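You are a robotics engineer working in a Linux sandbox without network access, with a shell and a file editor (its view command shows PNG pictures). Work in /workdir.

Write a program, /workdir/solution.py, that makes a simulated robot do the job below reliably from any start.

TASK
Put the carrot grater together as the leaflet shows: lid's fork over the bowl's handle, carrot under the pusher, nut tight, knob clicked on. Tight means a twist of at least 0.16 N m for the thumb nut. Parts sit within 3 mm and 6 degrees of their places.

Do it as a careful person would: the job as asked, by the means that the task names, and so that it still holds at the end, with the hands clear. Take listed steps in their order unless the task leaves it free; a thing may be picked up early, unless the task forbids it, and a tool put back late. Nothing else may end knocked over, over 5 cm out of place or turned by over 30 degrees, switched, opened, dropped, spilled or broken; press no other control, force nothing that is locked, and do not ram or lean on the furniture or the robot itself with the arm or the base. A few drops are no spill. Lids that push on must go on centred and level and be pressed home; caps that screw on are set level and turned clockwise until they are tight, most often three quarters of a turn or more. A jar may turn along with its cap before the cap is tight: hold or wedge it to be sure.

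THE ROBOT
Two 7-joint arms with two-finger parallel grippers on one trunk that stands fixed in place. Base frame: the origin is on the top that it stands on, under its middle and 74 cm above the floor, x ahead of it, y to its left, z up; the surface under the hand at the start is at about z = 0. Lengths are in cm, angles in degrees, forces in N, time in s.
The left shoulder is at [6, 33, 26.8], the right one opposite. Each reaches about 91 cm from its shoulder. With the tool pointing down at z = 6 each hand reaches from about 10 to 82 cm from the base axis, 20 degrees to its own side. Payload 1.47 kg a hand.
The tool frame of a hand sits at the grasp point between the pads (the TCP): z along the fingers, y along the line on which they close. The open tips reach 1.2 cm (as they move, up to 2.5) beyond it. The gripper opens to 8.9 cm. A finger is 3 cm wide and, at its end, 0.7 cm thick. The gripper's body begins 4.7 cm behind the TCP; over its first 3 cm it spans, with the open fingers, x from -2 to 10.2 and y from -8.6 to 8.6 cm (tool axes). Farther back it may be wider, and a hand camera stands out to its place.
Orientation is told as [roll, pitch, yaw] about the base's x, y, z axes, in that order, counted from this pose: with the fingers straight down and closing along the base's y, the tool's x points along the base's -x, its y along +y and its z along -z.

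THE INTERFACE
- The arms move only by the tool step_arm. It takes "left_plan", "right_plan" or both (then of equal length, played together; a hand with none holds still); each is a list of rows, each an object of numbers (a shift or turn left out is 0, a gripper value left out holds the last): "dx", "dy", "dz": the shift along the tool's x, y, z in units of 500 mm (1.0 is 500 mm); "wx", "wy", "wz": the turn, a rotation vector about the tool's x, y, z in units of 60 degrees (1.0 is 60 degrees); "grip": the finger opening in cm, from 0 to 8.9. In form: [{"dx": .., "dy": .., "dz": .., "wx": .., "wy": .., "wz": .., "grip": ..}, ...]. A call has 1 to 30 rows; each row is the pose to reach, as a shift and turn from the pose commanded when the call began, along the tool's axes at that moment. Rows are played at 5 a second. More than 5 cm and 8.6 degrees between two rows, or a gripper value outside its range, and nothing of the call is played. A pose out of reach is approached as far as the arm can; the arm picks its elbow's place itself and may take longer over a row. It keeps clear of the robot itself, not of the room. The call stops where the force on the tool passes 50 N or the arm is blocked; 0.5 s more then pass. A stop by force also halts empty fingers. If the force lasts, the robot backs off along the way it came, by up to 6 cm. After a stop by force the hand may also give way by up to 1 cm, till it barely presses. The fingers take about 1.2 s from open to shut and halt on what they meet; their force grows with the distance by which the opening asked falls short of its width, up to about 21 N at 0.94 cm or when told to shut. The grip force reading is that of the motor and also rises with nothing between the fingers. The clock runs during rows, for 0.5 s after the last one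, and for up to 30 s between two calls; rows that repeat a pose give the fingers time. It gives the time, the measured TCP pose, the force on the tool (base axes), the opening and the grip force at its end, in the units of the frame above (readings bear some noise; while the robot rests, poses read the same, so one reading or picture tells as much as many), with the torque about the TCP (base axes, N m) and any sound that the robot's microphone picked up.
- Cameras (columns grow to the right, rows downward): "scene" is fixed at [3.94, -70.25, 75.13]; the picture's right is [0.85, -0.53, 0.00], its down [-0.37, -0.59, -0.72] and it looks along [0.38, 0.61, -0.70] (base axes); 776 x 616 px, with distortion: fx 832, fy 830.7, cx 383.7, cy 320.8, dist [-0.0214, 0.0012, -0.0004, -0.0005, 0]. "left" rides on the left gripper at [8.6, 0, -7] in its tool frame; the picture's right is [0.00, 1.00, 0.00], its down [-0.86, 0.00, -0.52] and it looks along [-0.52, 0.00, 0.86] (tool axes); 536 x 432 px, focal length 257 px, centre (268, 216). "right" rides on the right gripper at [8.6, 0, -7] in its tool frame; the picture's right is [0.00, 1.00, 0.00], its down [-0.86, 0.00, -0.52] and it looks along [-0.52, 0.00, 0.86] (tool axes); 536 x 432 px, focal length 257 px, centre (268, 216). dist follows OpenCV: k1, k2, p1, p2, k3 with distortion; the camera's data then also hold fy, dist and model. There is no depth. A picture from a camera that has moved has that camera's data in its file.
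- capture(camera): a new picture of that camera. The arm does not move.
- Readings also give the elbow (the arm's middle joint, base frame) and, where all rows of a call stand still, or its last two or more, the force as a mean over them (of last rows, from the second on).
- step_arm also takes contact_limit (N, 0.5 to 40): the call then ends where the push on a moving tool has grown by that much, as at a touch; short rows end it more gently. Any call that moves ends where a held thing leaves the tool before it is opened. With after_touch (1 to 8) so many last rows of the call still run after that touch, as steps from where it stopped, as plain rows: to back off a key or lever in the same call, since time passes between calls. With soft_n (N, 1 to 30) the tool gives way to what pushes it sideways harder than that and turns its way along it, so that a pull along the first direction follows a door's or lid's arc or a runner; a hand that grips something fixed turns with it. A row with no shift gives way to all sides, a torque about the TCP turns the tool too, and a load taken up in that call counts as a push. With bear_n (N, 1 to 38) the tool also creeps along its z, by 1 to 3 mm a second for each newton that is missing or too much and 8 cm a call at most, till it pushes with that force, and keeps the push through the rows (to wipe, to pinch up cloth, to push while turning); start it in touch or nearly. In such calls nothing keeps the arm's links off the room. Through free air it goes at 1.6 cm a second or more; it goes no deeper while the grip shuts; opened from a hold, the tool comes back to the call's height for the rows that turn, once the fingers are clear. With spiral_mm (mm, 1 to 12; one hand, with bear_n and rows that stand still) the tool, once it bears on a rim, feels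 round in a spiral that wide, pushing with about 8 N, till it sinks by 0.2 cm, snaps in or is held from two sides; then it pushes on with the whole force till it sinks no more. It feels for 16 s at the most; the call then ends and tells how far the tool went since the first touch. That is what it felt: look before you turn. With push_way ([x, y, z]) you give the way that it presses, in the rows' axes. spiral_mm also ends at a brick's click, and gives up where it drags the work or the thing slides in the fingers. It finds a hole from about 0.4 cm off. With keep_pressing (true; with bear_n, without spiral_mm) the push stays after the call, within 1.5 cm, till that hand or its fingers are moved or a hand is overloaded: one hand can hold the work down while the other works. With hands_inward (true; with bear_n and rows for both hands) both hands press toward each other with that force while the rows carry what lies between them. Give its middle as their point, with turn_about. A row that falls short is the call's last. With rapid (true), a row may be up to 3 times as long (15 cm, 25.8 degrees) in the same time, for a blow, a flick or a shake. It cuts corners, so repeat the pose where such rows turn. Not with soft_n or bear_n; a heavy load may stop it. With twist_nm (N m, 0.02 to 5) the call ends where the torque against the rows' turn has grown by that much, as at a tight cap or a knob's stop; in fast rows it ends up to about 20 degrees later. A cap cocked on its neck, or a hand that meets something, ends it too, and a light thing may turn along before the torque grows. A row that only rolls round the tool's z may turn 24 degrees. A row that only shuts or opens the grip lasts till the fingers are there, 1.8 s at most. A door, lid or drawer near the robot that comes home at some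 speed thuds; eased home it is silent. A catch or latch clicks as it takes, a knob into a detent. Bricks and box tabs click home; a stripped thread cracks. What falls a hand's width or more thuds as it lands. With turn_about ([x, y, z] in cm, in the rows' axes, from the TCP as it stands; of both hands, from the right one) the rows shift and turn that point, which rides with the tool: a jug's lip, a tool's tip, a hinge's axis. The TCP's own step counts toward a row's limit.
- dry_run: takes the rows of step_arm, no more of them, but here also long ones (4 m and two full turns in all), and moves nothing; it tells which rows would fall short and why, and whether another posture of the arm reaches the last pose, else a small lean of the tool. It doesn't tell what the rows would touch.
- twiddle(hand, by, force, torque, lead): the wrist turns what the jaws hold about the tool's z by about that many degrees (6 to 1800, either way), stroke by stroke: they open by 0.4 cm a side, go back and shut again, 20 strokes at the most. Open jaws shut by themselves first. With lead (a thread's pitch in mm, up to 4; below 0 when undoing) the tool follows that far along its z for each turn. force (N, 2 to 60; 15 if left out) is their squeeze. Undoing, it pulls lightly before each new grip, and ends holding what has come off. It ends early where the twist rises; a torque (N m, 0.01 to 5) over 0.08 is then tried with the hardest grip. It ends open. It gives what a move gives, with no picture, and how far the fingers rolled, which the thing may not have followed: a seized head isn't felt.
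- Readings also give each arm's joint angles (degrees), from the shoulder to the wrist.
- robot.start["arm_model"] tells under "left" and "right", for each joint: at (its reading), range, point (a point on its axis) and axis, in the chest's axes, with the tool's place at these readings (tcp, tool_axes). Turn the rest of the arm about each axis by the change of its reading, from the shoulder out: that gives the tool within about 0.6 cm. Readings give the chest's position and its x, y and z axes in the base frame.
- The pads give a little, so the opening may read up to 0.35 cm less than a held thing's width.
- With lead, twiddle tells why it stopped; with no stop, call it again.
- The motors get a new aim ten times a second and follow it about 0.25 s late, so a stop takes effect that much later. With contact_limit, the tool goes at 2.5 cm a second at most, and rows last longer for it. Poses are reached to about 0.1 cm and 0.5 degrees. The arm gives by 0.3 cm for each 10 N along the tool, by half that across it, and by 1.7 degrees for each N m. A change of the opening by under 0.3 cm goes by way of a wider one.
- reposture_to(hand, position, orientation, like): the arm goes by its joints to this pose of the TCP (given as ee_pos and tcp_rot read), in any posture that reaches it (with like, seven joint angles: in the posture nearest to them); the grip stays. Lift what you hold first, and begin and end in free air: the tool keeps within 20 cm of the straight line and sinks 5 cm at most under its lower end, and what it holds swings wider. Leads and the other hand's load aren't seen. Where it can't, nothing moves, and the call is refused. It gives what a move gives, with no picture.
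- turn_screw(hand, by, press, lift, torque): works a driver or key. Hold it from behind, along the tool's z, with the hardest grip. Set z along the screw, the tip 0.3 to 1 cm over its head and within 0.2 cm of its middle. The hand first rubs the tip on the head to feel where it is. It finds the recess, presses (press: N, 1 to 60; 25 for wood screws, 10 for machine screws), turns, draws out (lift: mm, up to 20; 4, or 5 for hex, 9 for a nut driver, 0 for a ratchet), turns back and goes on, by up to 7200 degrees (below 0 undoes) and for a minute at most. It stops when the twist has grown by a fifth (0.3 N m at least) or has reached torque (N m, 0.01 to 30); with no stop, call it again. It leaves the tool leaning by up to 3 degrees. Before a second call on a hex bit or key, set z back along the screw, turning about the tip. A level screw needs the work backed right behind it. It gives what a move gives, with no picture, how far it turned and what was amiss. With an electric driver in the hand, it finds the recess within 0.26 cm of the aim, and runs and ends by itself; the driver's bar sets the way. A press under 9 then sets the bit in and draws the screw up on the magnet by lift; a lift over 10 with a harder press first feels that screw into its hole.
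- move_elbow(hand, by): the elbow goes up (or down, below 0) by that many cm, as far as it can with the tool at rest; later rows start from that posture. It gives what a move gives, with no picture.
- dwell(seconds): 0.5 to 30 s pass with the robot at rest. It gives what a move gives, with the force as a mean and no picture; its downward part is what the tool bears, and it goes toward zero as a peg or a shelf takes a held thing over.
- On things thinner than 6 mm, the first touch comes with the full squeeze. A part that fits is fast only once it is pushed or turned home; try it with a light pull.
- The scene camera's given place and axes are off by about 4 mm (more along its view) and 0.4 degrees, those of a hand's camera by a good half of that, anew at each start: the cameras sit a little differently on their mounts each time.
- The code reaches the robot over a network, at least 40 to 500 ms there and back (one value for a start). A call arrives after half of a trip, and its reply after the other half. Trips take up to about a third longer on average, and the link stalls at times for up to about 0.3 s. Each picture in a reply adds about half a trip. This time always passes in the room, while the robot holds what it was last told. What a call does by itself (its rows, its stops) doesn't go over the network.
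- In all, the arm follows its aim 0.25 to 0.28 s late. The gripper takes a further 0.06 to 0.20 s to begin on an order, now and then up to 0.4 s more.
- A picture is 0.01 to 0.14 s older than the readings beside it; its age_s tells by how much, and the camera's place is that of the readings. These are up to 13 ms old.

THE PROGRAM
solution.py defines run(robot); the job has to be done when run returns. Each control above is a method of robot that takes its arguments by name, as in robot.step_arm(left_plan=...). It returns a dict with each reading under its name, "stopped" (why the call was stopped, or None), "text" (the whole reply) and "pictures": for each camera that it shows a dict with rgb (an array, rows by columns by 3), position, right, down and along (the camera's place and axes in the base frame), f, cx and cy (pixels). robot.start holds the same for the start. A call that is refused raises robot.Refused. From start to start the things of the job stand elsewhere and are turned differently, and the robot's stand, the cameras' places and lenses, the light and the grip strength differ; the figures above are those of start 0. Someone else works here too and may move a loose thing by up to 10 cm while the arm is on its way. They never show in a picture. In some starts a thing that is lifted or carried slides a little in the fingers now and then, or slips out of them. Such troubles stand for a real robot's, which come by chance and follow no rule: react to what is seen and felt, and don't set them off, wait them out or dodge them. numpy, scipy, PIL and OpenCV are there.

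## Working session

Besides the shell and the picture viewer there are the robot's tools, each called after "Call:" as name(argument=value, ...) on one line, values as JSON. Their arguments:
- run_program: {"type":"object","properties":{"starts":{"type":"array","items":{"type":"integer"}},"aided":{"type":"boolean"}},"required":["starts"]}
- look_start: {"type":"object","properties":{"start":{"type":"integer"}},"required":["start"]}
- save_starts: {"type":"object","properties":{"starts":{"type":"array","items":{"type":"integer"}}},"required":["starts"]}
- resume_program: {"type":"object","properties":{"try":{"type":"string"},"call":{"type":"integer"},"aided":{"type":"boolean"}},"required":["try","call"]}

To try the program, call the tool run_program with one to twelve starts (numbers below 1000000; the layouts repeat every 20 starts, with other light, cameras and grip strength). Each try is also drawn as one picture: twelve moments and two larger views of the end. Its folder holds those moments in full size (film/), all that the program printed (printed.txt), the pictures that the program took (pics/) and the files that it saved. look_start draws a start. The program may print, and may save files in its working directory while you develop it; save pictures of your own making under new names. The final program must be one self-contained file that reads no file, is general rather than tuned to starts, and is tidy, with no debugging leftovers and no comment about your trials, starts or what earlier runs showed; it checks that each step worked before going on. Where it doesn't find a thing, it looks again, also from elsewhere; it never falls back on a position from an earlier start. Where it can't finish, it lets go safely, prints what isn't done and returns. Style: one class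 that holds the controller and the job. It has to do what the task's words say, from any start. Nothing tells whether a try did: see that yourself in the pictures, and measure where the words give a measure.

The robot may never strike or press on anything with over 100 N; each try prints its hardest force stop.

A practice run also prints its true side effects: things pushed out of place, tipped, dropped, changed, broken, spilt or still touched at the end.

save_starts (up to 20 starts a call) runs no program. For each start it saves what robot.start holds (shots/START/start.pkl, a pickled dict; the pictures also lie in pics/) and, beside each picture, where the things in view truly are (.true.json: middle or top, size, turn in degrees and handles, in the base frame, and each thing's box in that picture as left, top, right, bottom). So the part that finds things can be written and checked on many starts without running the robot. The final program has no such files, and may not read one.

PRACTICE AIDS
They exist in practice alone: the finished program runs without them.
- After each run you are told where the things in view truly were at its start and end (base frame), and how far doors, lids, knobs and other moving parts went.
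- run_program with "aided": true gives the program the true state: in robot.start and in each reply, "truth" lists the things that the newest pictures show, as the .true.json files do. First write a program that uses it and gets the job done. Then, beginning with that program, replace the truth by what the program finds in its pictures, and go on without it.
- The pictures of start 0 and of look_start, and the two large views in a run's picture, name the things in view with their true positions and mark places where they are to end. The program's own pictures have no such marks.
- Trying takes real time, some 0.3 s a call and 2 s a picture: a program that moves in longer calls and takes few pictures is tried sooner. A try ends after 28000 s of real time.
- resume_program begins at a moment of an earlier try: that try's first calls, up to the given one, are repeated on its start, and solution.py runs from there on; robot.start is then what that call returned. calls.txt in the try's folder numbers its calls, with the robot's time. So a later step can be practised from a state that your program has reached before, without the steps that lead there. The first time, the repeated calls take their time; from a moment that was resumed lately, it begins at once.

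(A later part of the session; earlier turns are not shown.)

```bash
cd /workdir; sed -n 322,396p src/f_job.py; cat src/a_geometry.py
```

```text
    def sits(self, name):
        """Looks the grater over, and tells whether a part sits in its place."""
        shots, self.touched = self.look_over(), False
        if name in self.places and length((self.places[name] - self.seat(name))[:2, 3]) > 2:
            return False
        heights = [0] + [catch for catch, _ in PARTS[name].catches[-1:]]
        return self.height_over_seat(name, shots, heights) < .35

    # ------------------------------------------------------------ picking a part up

    def goals(self, name):
        """The poses in which a part can go onto its seat."""
        kind = PARTS[name]
        turns = np.arange(0, 360, 15)
        if kind.key:
            turns = yaw(self.places[kind.key[0]]) + np.arange(0, 360, kind.key[1])
        if kind.period == 360:
            turns = [min(turns, key=lambda turn: abs(wrapped(turn - yaw(self.places['bowl']))))]
        return [pose(self.seat(name)[:3, 3], (0, 0, turn)) for turn in turns]

    def drop(self, name, grip):
        """How far over its seat a part has to be let go, since the fingers can't enter the chute."""
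        height, mate = PARTS[name].catches[0]
        return max(height + .3 - tip_height(PARTS[name].pinches[0], grip), 0) if mate == 'lid' else 0

    def stops(self, name, grip, goal):
        """Poses of the hand on a part's way down to its seat."""
        heights = np.linspace(PARTS[name].catches[0][0] + 1.5, self.drop(name, grip), 6)
        ends = [pose(goal[:3, 3], (0, 0, yaw(self.places['bowl'])))] if name == 'crank' else []
        return [place @ inverse(grip) for place in [raised(goal, height) for height in heights] + ends]

    def options(self, name, start, pinch, rests=()):
        """Grasps that take a part from `start` to its seat, or else to one of some `rests`."""
        def reluctance(hand, tool):
            repeats = sum(old.hand == hand and apart(old.tool, tool) < 3 for old in self.spoilt)
            return apart(self.aim[hand], tool) / 150 + .5 * repeats

        def stops(grip, goal):
            if rests:
                return [raised(goal, height) @ inverse(grip) for height in (4, 0)]
            return self.stops(name, grip, goal)

        def fits(hand, balls, grip, goal):
            return clearance(hand, stops(grip, goal), balls, scene) > .1

        kind, scene = PARTS[name], self.scene(name)
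        for grasp in grasps(kind.form, pinch, start, rests or self.goals(name), self.ground,
                            scene[len(self.ground):], reluctance, fits):
            yield altered(grasp, name=name, kind=kind, stops=stops(grasp.grip, grasp.goal), detour=bool(rests))

    def detours(self, name):
        """Grasps that take a part to a free place, from where it is easy to put in."""
        kind, start, others = PARTS[name], self.places[name], self.scene(name)[len(self.ground):]
        for places in islice(free_places(kind, start, self.ground, others), 3):
            onward = [(grasp.cost, place) for place in places
                      for grasp in islice(self.options(name, place, kind.pinches[0]), 1)]
            rests = [place for cost, place in onward if cost < min(cost for cost, _ in onward) + .3]
            options = [self.options(name, start, pinch, rests) for pinch in kind.pinches if rests]
            yield from islice(merge(*options, key=lambda grasp: grasp.cost), 8)

    def plan(self, name):
        """Chooses the easiest grasp that takes a part to its seat, if need be by a detour."""
        first, later = tee(islice(self.options(name, self.places[name], PARTS[name].pinches[0]), 25))
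        for grasp in chain(takewhile(lambda grasp: grasp.cost < 3, first), self.detours(name), later):
            hand, stops = grasp.hand, grasp.stops
            self.make_room(hand)
            if self.reaches(hand, self.empty_way(hand, grasp.hover, grasp.opening, 30), [grasp.tool],
                            self.loaded_way(grasp, grasp.hover, stops[0], 30), stops[-2:]):
                self.grasp = grasp
                return grasp
        self.lose(name, self.places[name])
        raise RuntimeError(f'no grasp takes the {name} to its place')

    def approach(self, name):
        """Brings the open fingers over a part, and plans the grasp anew from what the hand sees there."""
"""Assembles the carrot grater with two arms and their hand cameras.

Every part has a small solid model. The models are fitted to the edges in the pictures, keep the
hands clear of things, and give the grasps. Lengths are in cm, angles in degrees, forces in N.
"""
from contextlib import suppress
from functools import cache, partial
from heapq import merge
from itertools import chain, islice, product, takewhile, tee
from types import SimpleNamespace as Record

import cv2
import numpy as np
from scipy.spatial.transform import Rotation

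NOTHING, WHITE, STEEL, BLACK, ORANGE, GREEN, CLEAR, FINGER, WOOD, TABLE = range(10)
UP = np.array([0., 0., 1.])


# ---------------------------------------------------------------- poses (4 x 4 matrices)

def pose(place=(0, 0, 0), turn=(0, 0, 0)):
    """The pose at `place`, turned by the rotation vector `turn`."""
    result = np.eye(4)
    result[:3, :3] = Rotation.from_rotvec(turn, degrees=True).as_matrix()
    result[:3, 3] = place
    return result


def spin(angle):
    return pose(turn=(0, 0, angle))


def inverse(frame):
    return np.linalg.inv(frame)


def apply(frame, points):
    return np.asarray(points) @ frame[:3, :3].T + frame[:3, 3]


def nudged(frame, shift=(0, 0, 0), turn=(0, 0, 0)):
    """The pose shifted, and turned about its own origin, along the outer axes."""
    result = pose(turn=turn) @ frame
    result[:3, 3] = frame[:3, 3] + shift
    return result


def change(start, end):
    """The shift and turn (six numbers) that nudge `start` to `end`."""
    turn = Rotation.from_matrix(end[:3, :3] @ start[:3, :3].T).as_rotvec(degrees=True)
    return np.r_[end[:3, 3] - start[:3, 3], turn]


def length(vector):
    return np.linalg.norm(vector, axis=-1)


def apart(start, end):
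    """The distance between two poses; ten degrees count as a centimetre."""
    return length(change(start, end) * (1, 1, 1, .1, .1, .1))


def wrapped(angle, period=360):
    return (angle + period / 2) % period - period / 2


def bearing(vector):
    return np.degrees(np.arctan2(vector[..., 1], vector[..., 0]))


def lean(frame):
    """The angle between the z axis of a pose and the vertical."""
    return np.degrees(np.arccos(np.clip(frame[2, 2], -1, 1)))


def yaw(frame):
    """How far a pose is turned about the vertical."""
    return np.degrees(np.arctan2(frame[..., 1, 0] - frame[..., 0, 1], frame[..., 0, 0] + frame[..., 1, 1]))


def upright(frame):
    return pose(frame[:3, 3], (0, 0, yaw(frame)))


def raised(frame, height):
    return pose(height * UP) @ frame


def about(point, turn):
    """The motion that turns things about a point."""
    return pose(point, turn) @ pose(np.negative(point))


def attitude(heading, tilt=0):
    """A hand that points down, its camera toward `heading`, leaning to that side by `tilt`."""
    return spin(heading) @ pose(turn=(0, tilt, 0)) @ pose(turn=(180, 0, 0))


# ---------------------------------------------------------------- solids
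# A solid lists its edges as samples (point, step along the edge, the normals of both faces).
# `hit` tells how far rays go till they meet it, `distance` how far points are from it.

def edge_line(start, end, normal, other):
    count = int(np.clip(length(end - start) / .2, 2, 40))
    step = (end - start) / count
    return [(start + step * (i + .5), step, normal, other) for i in range(count)]


def outside(*gaps):
    """The signed distance to a body, from the gaps to it along axes at right angles."""
    gaps = np.stack(gaps, axis=-1)
    return length(np.maximum(gaps, 0)) + np.minimum(gaps.max(axis=-1), 0)


def lathe(colour, profile, x=0.):
    """A solid of revolution about the upright through (x, 0); (r, z) runs anticlockwise."""
    first = np.array(profile, float)
    run = np.roll(first, -1, axis=0) - first
    normals = run[:, ::-1] * (1, -1) / length(run)[:, None]
    centre = np.array([x, 0, 0])
    rise = np.where(run[:, 1] == 0, 1e-3 * run[:, 0], run[:, 1])
    slope = run[:, 0] / rise
    (inner, low), (outer, high) = first.min(axis=0), first.max(axis=0)

    def swept(pair, angle):
        return np.array([pair[0] * np.cos(angle), pair[0] * np.sin(angle), pair[1]])

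    edges = []
    for i, corner in enumerate(first):
        count = int(np.clip(corner[0] * 30, 20, 110)) if corner[0] else 0
        for angle in np.linspace(0, 2 * np.pi, count, endpoint=False):
            step = swept((2 * np.pi * corner[0] / count, 0), angle + np.pi / 2)
            edges.append((centre + swept(corner, angle), step,
                          swept(normals[i - 1], angle), swept(normals[i], angle)))

    def contour(eye):
        eye, lines = eye - centre, []
        for corner, side, normal in zip(first, run, normals):
            if normal[0] > .3:
                cosine = (normal @ corner - normal[1] * eye[2]) / (normal[0] * length(eye[:2]) + 1e-9)
                for sign in (-1, 1) if abs(cosine) < .97 else ():
                    angle = np.arctan2(eye[1], eye[0]) + sign * np.arccos(cosine)
                    lines += edge_line(centre + swept(corner, angle), centre + swept(corner + side, angle),
                                       swept(normal, angle - .1), swept(normal, angle + .1))
        return lines

    def hit(eye, rays):
        eye = eye - centre
        radius, widening = first[:, 0] + slope * (eye[2] - first[:, 1]), slope * rays[:, 2:]
        a = (rays[:, :2] ** 2).sum(axis=1)[:, None] - widening ** 2
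        b = (rays[:, :2] @ eye[:2])[:, None] - radius * widening
        root = np.sqrt(b ** 2 - a * (eye[:2] @ eye[:2] - radius ** 2))
        reach = np.stack([(root - b) / a, (-root - b) / a])
        share = (eye[2] + reach * rays[:, 2:] - first[:, 1]) / rise
        return np.where((reach > 0) & (share >= 0) & (share <= 1), reach, np.inf).min(axis=(0, 2))

    def distance(points):
        radius, z = np.hypot(points[..., 0] - x, points[..., 1]), points[..., 2]
        return outside(np.maximum(radius - outer, inner - radius if inner else -np.inf),
                       np.maximum(low - z, z - high))

    return Record(colour=colour, edges=edges, contour=contour, hit=hit, distance=distance)


def rod(colour, radius, low, high, bore=0., x=0.):
    return lathe(colour, [(bore, low), (radius, low), (radius, high), (bore, high)], x)


def prism(colour, corners, low, high):
    """An upright prism on anticlockwise corners."""
    first = np.array(corners, float)
    run = np.roll(first, -1, axis=0) - first
    normals = np.c_[run[:, 1], -run[:, 0], np.zeros(len(run))] / length(run)[:, None]
    edges = []
    for i, (corner, side) in enumerate(zip(first, run)):
        edges += edge_line(np.r_[corner, high], np.r_[corner + side, high], normals[i], UP)
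        if high > low:
            edges += edge_line(np.r_[corner, low], np.r_[corner + side, low], normals[i], -UP)
            edges += edge_line(np.r_[corner, low], np.r_[corner, high], normals[i - 1], normals[i])

    def hit(eye, rays):
        start, facing = first - eye[:2], rays[:, :2] @ normals[:, :2].T
        reach = (start * normals[:, :2]).sum(axis=1) / facing
        share = (rays[:, :2] @ run.T * reach - (start * run).sum(axis=1)) / (run ** 2).sum(axis=1)
        crossed = (share >= 0) & (share < 1)
        z = eye[2] + reach * rays[:, 2:]
        nearest = np.where(crossed & (reach > 0) & (z >= low) & (z <= high), reach, np.inf).min(axis=1)
        face = (np.clip(eye[2], low, high) - eye[2]) / rays[:, 2]
        on_face = (face > 0) & ((crossed & (reach > face[:, None])).sum(axis=1) % 2 == 1)
        return np.where(on_face, np.minimum(face, nearest), nearest)

    def distance(points):
        beyond = points[:, :2] @ normals[:, :2].T - (first * normals[:, :2]).sum(axis=1)
        return outside(beyond.max(axis=1), np.maximum(low - points[:, 2], points[:, 2] - high))

    return Record(colour=colour, edges=edges, contour=lambda eye: [], hit=hit, distance=distance)


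def block(colour, xs, ys, zs):
    return prism(colour, [(xs[0], ys[0]), (xs[1], ys[0]), (xs[1], ys[1]), (xs[0], ys[1])], *zs)


def square(colour, half, low, high):
    return block(colour, (-half, half), (-half, half), (low, high))


def shape(*solids, marks=()):
    """A rigid thing. `marks` are seen by their edges but hide nothing (holes, clear plastic)."""
    drawn = solids + tuple(marks)
    edges = np.array([edge for solid in drawn for edge in solid.edges])
    colours = np.concatenate([[solid.colour] * len(solid.edges) for solid in drawn])
    middle = (edges[:, 0].min(axis=0) + edges[:, 0].max(axis=0)) / 2
    return Record(solids=solids, drawn=drawn, edges=edges, colours=colours, middle=middle,
                  radius=length(edges[:, 0] - middle).max())


def cast(scene, eye, rays):
    """How far each ray goes in a scene of (shape, pose) pairs, and the colour that it meets."""
    depth, colour = np.full(len(rays), np.inf), np.full(len(rays), NOTHING)
    for form, place in scene:
        origin, local = apply(inverse(place), eye), rays @ place[:3, :3]
        near = np.flatnonzero(length(np.cross(local, form.middle - origin)) < form.radius + .1)
        for solid in form.solids if len(near) else ():
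            with np.errstate(all='ignore'):
                reach = solid.hit(origin, local[near])
            first = reach < depth[near]
            depth[near[first]], colour[near[first]] = reach[first], solid.colour
    return depth, colour
```

```bash
cd /workdir; cat src/b_models.py src/e_grasps.py src/d_planning.py
```

```text
# ---------------------------------------------------------------- the grater
# A part's z axis runs up from its foot. The bowl's handle, the lid's fork and the crank's arm
# point along x. `seat` is the part's place in the frame of the bowl.

def part(form, sign, period, leans=(0,), pinches=(), seat=(0, 0, 0), key=None, catches=()):
    """A part, and how it is found, held and put in.

    sign: a round patch (colour, place, radius) that gives it away in a picture.
    period: it looks the same every so many degrees; 0 if it is round.
    leans: the angles at which it can rest.
    pinches: where it can be held. It is put in by the first.
    key: the part and the period that it has to be lined up with.
    catches: the heights over the seat where it can catch, and the part that it must meet there.
    """
    return Record(form=form, sign=sign, period=period, leans=leans, pinches=pinches, seat=pose(seat), key=key,
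                  catches=catches)


def waist(width, low, high, tips, x=0.):
    """An upright cylinder for the pads, which may end at one of the heights `tips`."""
    return Record(width=width, low=low, high=high, tips=tips, x=x)


LOBES = [radius * spin(45 * i + angle)[:2, 0]
         for i in range(8) for radius, angle in ((1.28, -7), (1.28, 7), (1.15, 22.5))]
CHUTE_X, PIN_X = -4.615, 5.84

PARTS = {
    'bowl': part(
        shape(rod(WHITE, 8.013, .63, 6.6, 7.634), rod(WHITE, 7.68, .63, 1.1), rod(STEEL, .472, 1.1, 4.01),
              block(GREEN, (8, 10.79), (-.844, .844), (5.135, 6.5))),
        sign=(STEEL, (0, 0, 5.5), 7.5), period=360),
    'spindle': part(
        shape(rod(WHITE, 1.12, 0, 3.75), rod(WHITE, 1.8, 3.75, 3.97), square(WHITE, .58, 3.97, 5.2),
              rod(WHITE, .57, 5.2, 12.83), square(STEEL, .398, 12.83, 14.05), rod(STEEL, .255, 14.05, 15.38)),
        sign=(WHITE, (0, 0, 3.3), 1.5), period=90, leans=(0, 97.7),
        pinches=(waist(1.16, 5.6, 12.8, (9.2, 7.5)), waist(2.24, 0, 3.75, (.3, -.7))),
        seat=(0, 0, .8), catches=((3.21, 'bowl'),)),
    'disc': part(
        shape(rod(STEEL, 6.97, 0, .31), rod(ORANGE, 1.495, .31, 1.52), marks=[square(ORANGE, .624, 1.52, 1.52)]),
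        sign=(ORANGE, (0, 0, .9), 1.5), period=90, pinches=(waist(3, .31, 1.52, (.5,)),),
        seat=(0, 0, 4.8), key=('spindle', 90),
        catches=((11.38, 'spindle'), (10.05, 'spindle'), (8.83, 'spindle'), (1.2, 'bowl'))),
    'lid': part(
        shape(rod(GREEN, 1.95, 1.61, 5.45, 1.62, CHUTE_X), rod(GREEN, 1.195, 1.61, 2.82, .665),
              block(GREEN, (8.14, 9.63), (-1.485, 1.485), (1.29, 1.62)),
              block(GREEN, (8.45, 9.63), (1.1, 1.485), (.07, 1.29)),
              block(GREEN, (8.45, 9.63), (-1.485, -1.1), (.07, 1.29)), rod(CLEAR, 8.23, 1.2, 1.61)),
        sign=(GREEN, (CHUTE_X, 0, 3.5), 1.9), period=360, pinches=(waist(3.74, 1.61, 5.45, (1.95,), CHUTE_X),),
        seat=(0, 0, 5.4), key=('bowl', 360),
        catches=((10.8, 'spindle'), (9.58, 'spindle'), (8.25, 'spindle'), (7.03, 'spindle'), (1.1, 'bowl'))),
    'carrot': part(
        shape(lathe(ORANGE, [(0, 0), (1.24, 0), (1.4, 3.8), (0, 3.8)])),
        sign=(ORANGE, (0, 0, 1.9), 1.4), period=0, leans=(0, 87.6), pinches=(waist(2.78, 0, 3.8, (2.2, 1.5)),),
        seat=(CHUTE_X, 0, 5.11), catches=((5.74, 'lid'),)),
    'pusher': part(
        shape(rod(WHITE, 1.5, .12, 3.18), lathe(WHITE, [(0, 3.18), (1.9, 3.18), (1.85, 4.35), (0, 4.35)])),
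        sign=(WHITE, (0, 0, 2.5), 1.7), period=0, leans=(0, 82.8), pinches=(waist(3.8, 3.18, 4.35, (2.6, 2.2)),),
        seat=(CHUTE_X, 0, 8.91), catches=((1.82, 'lid'),)),
    'crank': part(
        shape(rod(ORANGE, 1.185, 0, 1.49), block(ORANGE, (.9, 6.66), (-.67, .67), (.16, 1.085)),
              rod(STEEL, .335, 1.085, 2.57, x=PIN_X), marks=[square(ORANGE, .427, 1.49, 1.49)]),
        sign=(ORANGE, (0, 0, .8), 1.2), period=360,
        pinches=(waist(2.38, 0, 1.49, (.25,)), waist(.67, 1.085, 2.57, (1.3,), PIN_X)),
        seat=(0, 0, 13.6), key=('spindle', 90), catches=((2.58, 'spindle'), (1.25, 'spindle'))),
    'nut': part(
        shape(prism(BLACK, LOBES, 0, 1.4), marks=[rod(BLACK, .32, 1.39, 1.4)]),
        sign=(BLACK, (0, 0, .7), 1.2), period=45, pinches=(waist(2.48, 0, 1.4, (.25,)),),
        seat=(0, 0, 15.6), catches=((.58, 'spindle'),)),
    'knob': part(
        shape(lathe(GREEN, [(0, 0), (1.075, 0), (1.075, 1.8), (1.18, 2.48), (.84, 3.04), (0, 3.04)])),
        sign=(GREEN, (0, 0, 1.7), 1.15), period=0, leans=(0, 87.5), pinches=(waist(2.34, 1.2, 2.7, (.8, .4)),),
        seat=(PIN_X, 0, 14.7), catches=((1.47, 'crank'),)),
}

# How far built-in parts can shift and turn between two looks.
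PLAY = {'bowl': (.05, .05, .003, .001, .001, .3), 'spindle': (.01, .01, .003, .7, .7, 5),
        'lid': (.05, .05, .05, .2, .2, .5), 'crank': (.03, .03, .03, 1, 1, 3)}


# ---------------------------------------------------------------- the robot and the room

BASES = {'left': np.array([6., 33, 0]), 'right': np.array([6., -33, 0])}
CAMERA = pose((8.6, 0, -7)) @ pose(turn=(0, -31.15, 0)) @ spin(90)
WIDE = 8.9


def fingertip(opening):
    """How far the fingers reach beyond the TCP."""
    return np.sqrt(5.5 ** 2 - (opening / 2 - .8) ** 2) - 3


def fingers(opening):
    """The fingers as the hand's camera sees them."""
    end, blocks = fingertip(opening), []
    for side in (-1, 1):
        for wide, thick, ahead, behind in ((1.55, .8, .05, 3.9), (1.4, 1.5, -.9, 9), (1.4, 4.5, -4.8, 9)):
            ys = sorted((side * opening / 2, side * (opening / 2 + thick)))
            blocks.append(block(FINGER, (-wide, wide), ys, (end - behind, end + ahead)))
    return shape(*blocks)


def beads(start, end, radius):
    """Balls (x, y, z, radius) along a line."""
    count = int(np.ceil(length(np.subtract(end, start)) / radius / 1.2)) + 1
    return np.c_[np.linspace(start, end, count), np.full(count, radius)]


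def hand_balls(opening, slack=0.):
    """Balls that fill the hand and the wrist, in the frame of the tool. They swell by `slack` for each cm."""
    end, half = fingertip(opening), opening / 2
    finger = [beads((x, half + .35, end - .35), (x, half + .35, end - 1.2), .35) for x in np.linspace(-1.2, 1.2, 5)]
    finger += [beads((x, half + .7, end - 1.7), (x, half + .7, end - 5), .7) for x in (-.85, 0, .85)]
    finger += [beads((0, half + 1.4, end - 5), (0, half + 4, end - 8), 1.4),
               beads((0, half + 4, end - 8), (0, 4, -7.5), 1.5),
               beads((.6, 3, -7.3), (.3, 2.5, -11), 3), beads((0, 1.7, -12), (0, 1.3, -16), 4.2)]
    finger = np.concatenate(finger)
    balls = np.concatenate([
        finger, finger * (1, -1, 1, 1), beads((.6, 0, -7.3), (.3, 0, -11), 3),
        beads((-4.2, 0, -10), (-4.2, 0, -11), 2.8), beads((9.3, 0, -8.6), (9.3, 0, -8.6), 2.8),
        beads((8, 0, -9.7), (3.7, 0, -12.5), 1.6), beads((0, 0, -18), (0, 0, -27), 5.2)])
    balls[:, 3] += slack * np.minimum(end - balls[:, 2], 12)
    return balls


def load_balls(form, place):
    """Balls that fill a part down to its foot."""
    points = form.edges[:, 0]
    points = np.concatenate([points] + [points * (share, share, 0) for share in np.linspace(.1, 1, 8)])
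    points = np.unique(np.round(points), axis=0)
    return np.c_[apply(place, points), np.full(len(points), .5)]


POST = shape(rod(NOTHING, 6, 0, 100))
ARM_FOOT = shape(rod(NOTHING, 6.4, 0, 1.5), rod(NOTHING, 5, 1.5, 16), rod(NOTHING, 7, 16, 30))
FIXTURES = [(POST, pose())] + [(ARM_FOOT, pose(base)) for base in BASES.values()]

# These share the bowl's axes. The board's frame lies under the bowl, the leaflet's on its lower edge.
TOP = shape(block(TABLE, (-59, 59), (-45, 35), (-4, -1)))
BOARD = shape(block(WOOD, (-31, 31), (-18, 14), (-1, 0)))
PEG = shape(block(WOOD, (-27, -26), (8.5, 9.5), (0, 2.8)))
WALL = shape(block(NOTHING, (-90, 90), (35, 40), (-1, 120)), block(NOTHING, (-90, 90), (7, 35), (64, 120)))
LEAFLET = shape(block(WHITE, (-21, 21), (0, 30), (0, 0)))
LEAFLET_BULK = shape(block(NOTHING, (-21, 21), (0, 30), (-12, -.05)))
LEAFLET_PLACE = pose((0, 15.9, -.4), (60, 0, 0))

# ---------------------------------------------------------------- grasps

# How much room a grasp leaves: off other things, between the open fingers, and for the rest of the hand.
CARE = (Record(margin=.7, spare=2.2, slack=.07, cost=0), Record(margin=.4, spare=2, slack=.025, cost=.2),
        Record(margin=.1, spare=1.2, slack=0, cost=.8))


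def holds(pinch, lying):
    """Ways to hold a part with the camera toward its x axis: their cost, and the tool in its frame."""
    end, axis = fingertip(pinch.width), np.arange(pinch.low, pinch.high, .05)[:, None] * UP
    tilts = (35, 45, 55, 70, 90, 110, 125, 140) if lying else (0, 15, 30, 40, 50)
    for tilt, tip in product(np.unique(np.outer(tilts, (-1, 1))), pinch.tips):
        for past in (.8, .4, 0, -.4) if lying else (min(abs(tilt) / 40, .75),):
            middle = (-past * np.sign(tilt), 0, tip + 1.5 * abs(np.sin(np.radians(tilt))))
            hold = pose(middle) @ attitude(0, tilt) @ pose(-end * UP)
            across, _, along = apply(inverse(hold), axis).T
            contact = .05 * ((abs(across) < 1.5) & (along < end - .1) & (along > end - 3.5)).sum()
            if contact > .5:
                yield .4 / contact + .02 * pinch.tips.index(tip), hold


def tip_height(pinch, grip):
    """The height of the fingers' lowest corner over the foot of a held part."""
    end = fingertip(pinch.width)
    return apply(inverse(grip), [(-1.5, 0, end), (1.5, 0, end)])[:, 2].min()


def slant(tools):
    """The cost of a hand that leans, and more so if that puts its camera low."""
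    tilt = np.degrees(np.arccos(np.clip(-tools[..., 2, 2], -1, 1)))
    return .3 * (tilt / 45) ** 2 + .2 * (tools[..., 2, 0] < -.1)


def grasps(form, pinch, start, goals, ground, others, reluctance, fits):
    """Grasps that take a part from `start` to one of the `goals`, the easiest first.

    The hand may come close to the `ground` but should keep off the `others`.
    `reluctance(hand, tool)` adds to the cost of a grasp.
    `fits(hand, balls, grip, goal)` tells whether there is room for the hand at a goal.
    """
    lying, costs, options, done = lean(start) > 45, [], [], set()
    for cost, hold in holds(pinch, lying):
        upper_side = bearing(start[2, :2]) + 180 * (hold[0, 2] > 0)
        for turn, hand in product((upper_side,) if lying else range(0, 360, 15), BASES):
            grasp = pose((pinch.x, 0, 0), (0, 0, turn)) @ hold
            ends = np.array(goals) @ grasp
            total = cost + reluctance(hand, start @ grasp) + strain(hand, start @ grasp) + strain(hand, ends)
            costs.append([total + slant(ends) + care.cost for care in CARE])
            options.append((hand, grasp))
    costs, itself = np.array(costs), [(form, start)]
    hover = max(apply(start, form.edges[:, 0])[:, 2].max() / 2, 5)
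    balls = [[hand_balls(pinch.width + spare, care.slack) for spare in (.5, 1, care.spare)] for care in CARE]

    @cache
    def room(option, level):
        (hand, grasp), (narrow, _, wide) = options[option], balls[level]
        tools = [raised(start @ grasp, height) for height in (0, 1, 2.5, hover)]
        return (clearance(hand, tools[0], narrow, ground + itself) > .1
                and clearance(hand, tools, wide, others) > CARE[level].margin
                and clearance(hand, tools, wide, ground + itself) > .1)

    for index in np.argsort(costs, axis=None)[:np.isfinite(costs).sum()]:
        option, level, goal = np.unravel_index(index, costs.shape)
        hand, grasp = options[option]
        if option not in done and room(option, level) and fits(hand, balls[level][1], inverse(grasp), goals[goal]):
            done.add(option)
            yield Record(hand=hand, pinch=pinch, opening=pinch.width + CARE[level].spare, grip=inverse(grasp),
                         tool=start @ grasp, hover=raised(start @ grasp, hover), goal=goals[goal],
                         cost=costs[option, level, goal])


def free_places(kind, place, ground, others):
    """For each of the roomiest spots on the board and the table, the poses in which a part can lie there."""
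    def crowding(spot):
        return length(spot - (38, 0, 0)) / 10 - gap(spot[None], np.array([kind.form.radius + 5]), others)

    middle = apply(place, kind.form.middle)
    for spot in sorted(np.array(list(product(range(22, 56, 3), range(-21, 22, 3), middle[2:]))), key=crowding):
        places = []
        for turn in range(0, 360, 30):
            turned = pose(spot, (0, 0, turn)) @ pose(-middle) @ place
            heights, balls = ground_under(kind, turned, ground), load_balls(kind.form, turned)
            if np.ptp(heights) < .5 and gap(balls[:, :3], balls[:, 3], others) > 2:
                places.append(raised(turned, heights.max()))
        if places:
            yield places

# ---------------------------------------------------------------- routes

def polar(hand, tool):
    """A tool pose as its arm sees it: radius, azimuth, height, the wrist's roll and two leans."""
    heading, offset = yaw(tool @ attitude(0)), tool[:3, 3] - BASES[hand]
    return np.r_[length(offset[:2]), bearing(offset), offset[2], wrapped(heading - bearing(offset)),
                 change(pose(), spin(-heading) @ tool @ attitude(0))[3:5]]


def from_polar(hand, values):
    radius, azimuth, height, roll, *leans = values
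    return (pose(BASES[hand], (0, 0, azimuth)) @ pose((radius, 0, height), (0, 0, roll))
            @ pose(turn=(*leans, 0)) @ attitude(0))


def swing(hand, start, end, step):
    """Poses round the arm's foot from `start` to `end`, about `step` apart, that begin and end gently."""
    first = polar(hand, start)
    way = polar(hand, end) - first
    distance = length([way[0], way[2], np.radians(way[1]) * max(first[0], first[0] + way[0])])
    turn = abs(way[1] + way[3]) + length(way[4:])
    shares = np.linspace(0, 1, int(max(distance / step, turn / (2.2 + step))) + 2)[1:]
    return [from_polar(hand, first + way * share ** 2 * (3 - 2 * share)) for share in shares]


def line(start, end, step):
    """Poses along the straight way from `start` to `end`, at most `step` apart."""
    way = change(start, end)
    count = int(max(length(way[:3]) / step, length(way[3:]) / min(2.2 + 2 * step, 8))) + 1
    return [nudged(start, *(way * share).reshape(2, 3)) for share in np.linspace(0, 1, count + 1)[1:]]


def overhead(tool, level):
    """A pose taken up to a level, and on the way out of the shadow of the arms' shoulders."""
    rise = max(level - tool[2, 3], 0)
    away = min(((tool[:3, 3] - base) * (1, 1, 0) for base in BASES.values()), key=length)
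    return nudged(tool, rise * UP + away / length(away) * np.clip(19 - length(away), 0, rise))


def arch(hand, start, end, level, step):
    """Poses that go up to a level, across and down."""
    first, last = overhead(start, level), overhead(end, level)
    return line(start, first, step) + swing(hand, first, last, step) + line(last, end, step)


def nearest(poses, tool):
    """The pose on a way that a tool has got to."""
    index = min(range(len(poses)), key=lambda i: apart(poses[i], tool))
    around = poses[max(index - 1, 0):index + 2]
    return min((place for pair in zip(around, around[1:]) for place in [pair[0]] + line(*pair, .03)),
               key=lambda place: apart(place, tool))


def descent(start, end, catches):
    """Heights on the way down, close together near the catches and the end."""
    heights = [start]
    while heights[-1] > end:
        careful = any(-.35 < heights[-1] - catch < .75 for catch in (*catches, end + .1))
        heights.append(max(heights[-1] - (.09 if careful else .4), end))
    return heights


def rows(start, poses):
    """The poses as rows of step_arm."""
    steps = [change(pose(), inverse(start) @ place) / (50, 50, 50, 60, 60, 60) for place in poses]
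    return [dict(zip(('dx', 'dy', 'dz', 'wx', 'wy', 'wz'), step.tolist())) for step in steps]


def gap(centres, radii, scene):
    """The least distance between some balls and a scene, up to 5 cm."""
    least = 5.
    for form, place in scene:
        local = apply(inverse(place), centres)
        near = length(local - form.middle) < form.radius + radii + least
        for solid in form.solids if near.any() else ():
            least = min(least, (solid.distance(local[near]) - radii[near]).min())
    return least


def clearance(hand, tools, balls, scene):
    """The least distance between a scene and the balls of a hand, with its wrist, at some poses."""
    tools = np.reshape(tools, (-1, 4, 4))
    centres = tools[:, None, :3, 3] + balls[:, :3] @ tools[:, :3, :3].transpose(0, 2, 1)
    axis = tools[:, :3, 2]
    wrist = tools[:, :3, 3] - 27 * axis
    inward = BASES[hand] + 50 * UP - wrist
    inward -= axis * (inward * axis).sum(axis=1)[:, None]
    housing = wrist + 7.6 * inward / length(inward)[:, None]
    return gap(np.r_[centres.reshape(-1, 3), housing],
               np.r_[np.tile(balls[:, 3], len(tools)), np.full(len(tools), 5.5)], scene)


def route(hand, start, end, balls, scene, step, lowest):
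    """The lowest clear way between two poses. It is empty if there is none."""
    margin = min(1.5, clearance(hand, [start, end], balls, scene)) - .2
    for level in np.arange(max(min(start[2, 3], end[2, 3]), lowest), 50, 2.5):
        if clearance(hand, arch(hand, start, end, level, 1.5), balls, scene) > margin:
            return arch(hand, start, end, level, step)
    return []


def strain(hand, tools):
    """How awkward poses are for an arm: about 1 when they are hard, and endless out of reach."""
    def beyond(excess, scale):
        return (np.maximum(excess, 0) / scale) ** 2

    offset = tools[..., :3, 3] - BASES[hand]
    wrist = offset - 27 * (tools[..., :3, 2] + UP)
    near, far = length(wrist[..., :2]), length(wrist)
    slope = np.radians(np.interp(far, (30, 45, 70), (72, 62, 30))) - np.arctan2(wrist[..., 2], near)
    slope = np.minimum(slope, np.radians(70))
    forearm = wrist * (1, 1, 0) * (np.cos(slope) / near)[..., None] - np.sin(slope)[..., None] * UP
    forearm = np.einsum('...i,...ij->...j', forearm, tools[..., :3, :3])
    roll, bend = bearing(forearm), np.degrees(np.arccos(np.clip(forearm[..., 2], -1, 1)))
    crowding = length((tools[..., :3, 3] + BASES[hand] * (-1, 1, 0))[..., :2])
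    cost = ((roll / 150) ** 4 + beyond(30 - bend, 20) + beyond(bend - 100, 40) + beyond(27 - far, 8)
            + beyond(far - 45, 22) + beyond(32 - crowding, 12))
    wound = (abs(roll) > 165) | (abs(wrapped(yaw(tools @ attitude(0)) - bearing(offset))) > 160)
    return np.where(wound | (abs(bearing(offset)) > 110) | (far > 70) | (far < 18) | (near < 12), np.inf, cost)


def viewpoint(spot, distance, heading, tilt):
    """The tool pose whose camera looks straight at `spot`."""
    return pose(spot) @ attitude(heading, tilt) @ pose(-CAMERA[:3, 3] - distance * CAMERA[:3, 2])
```

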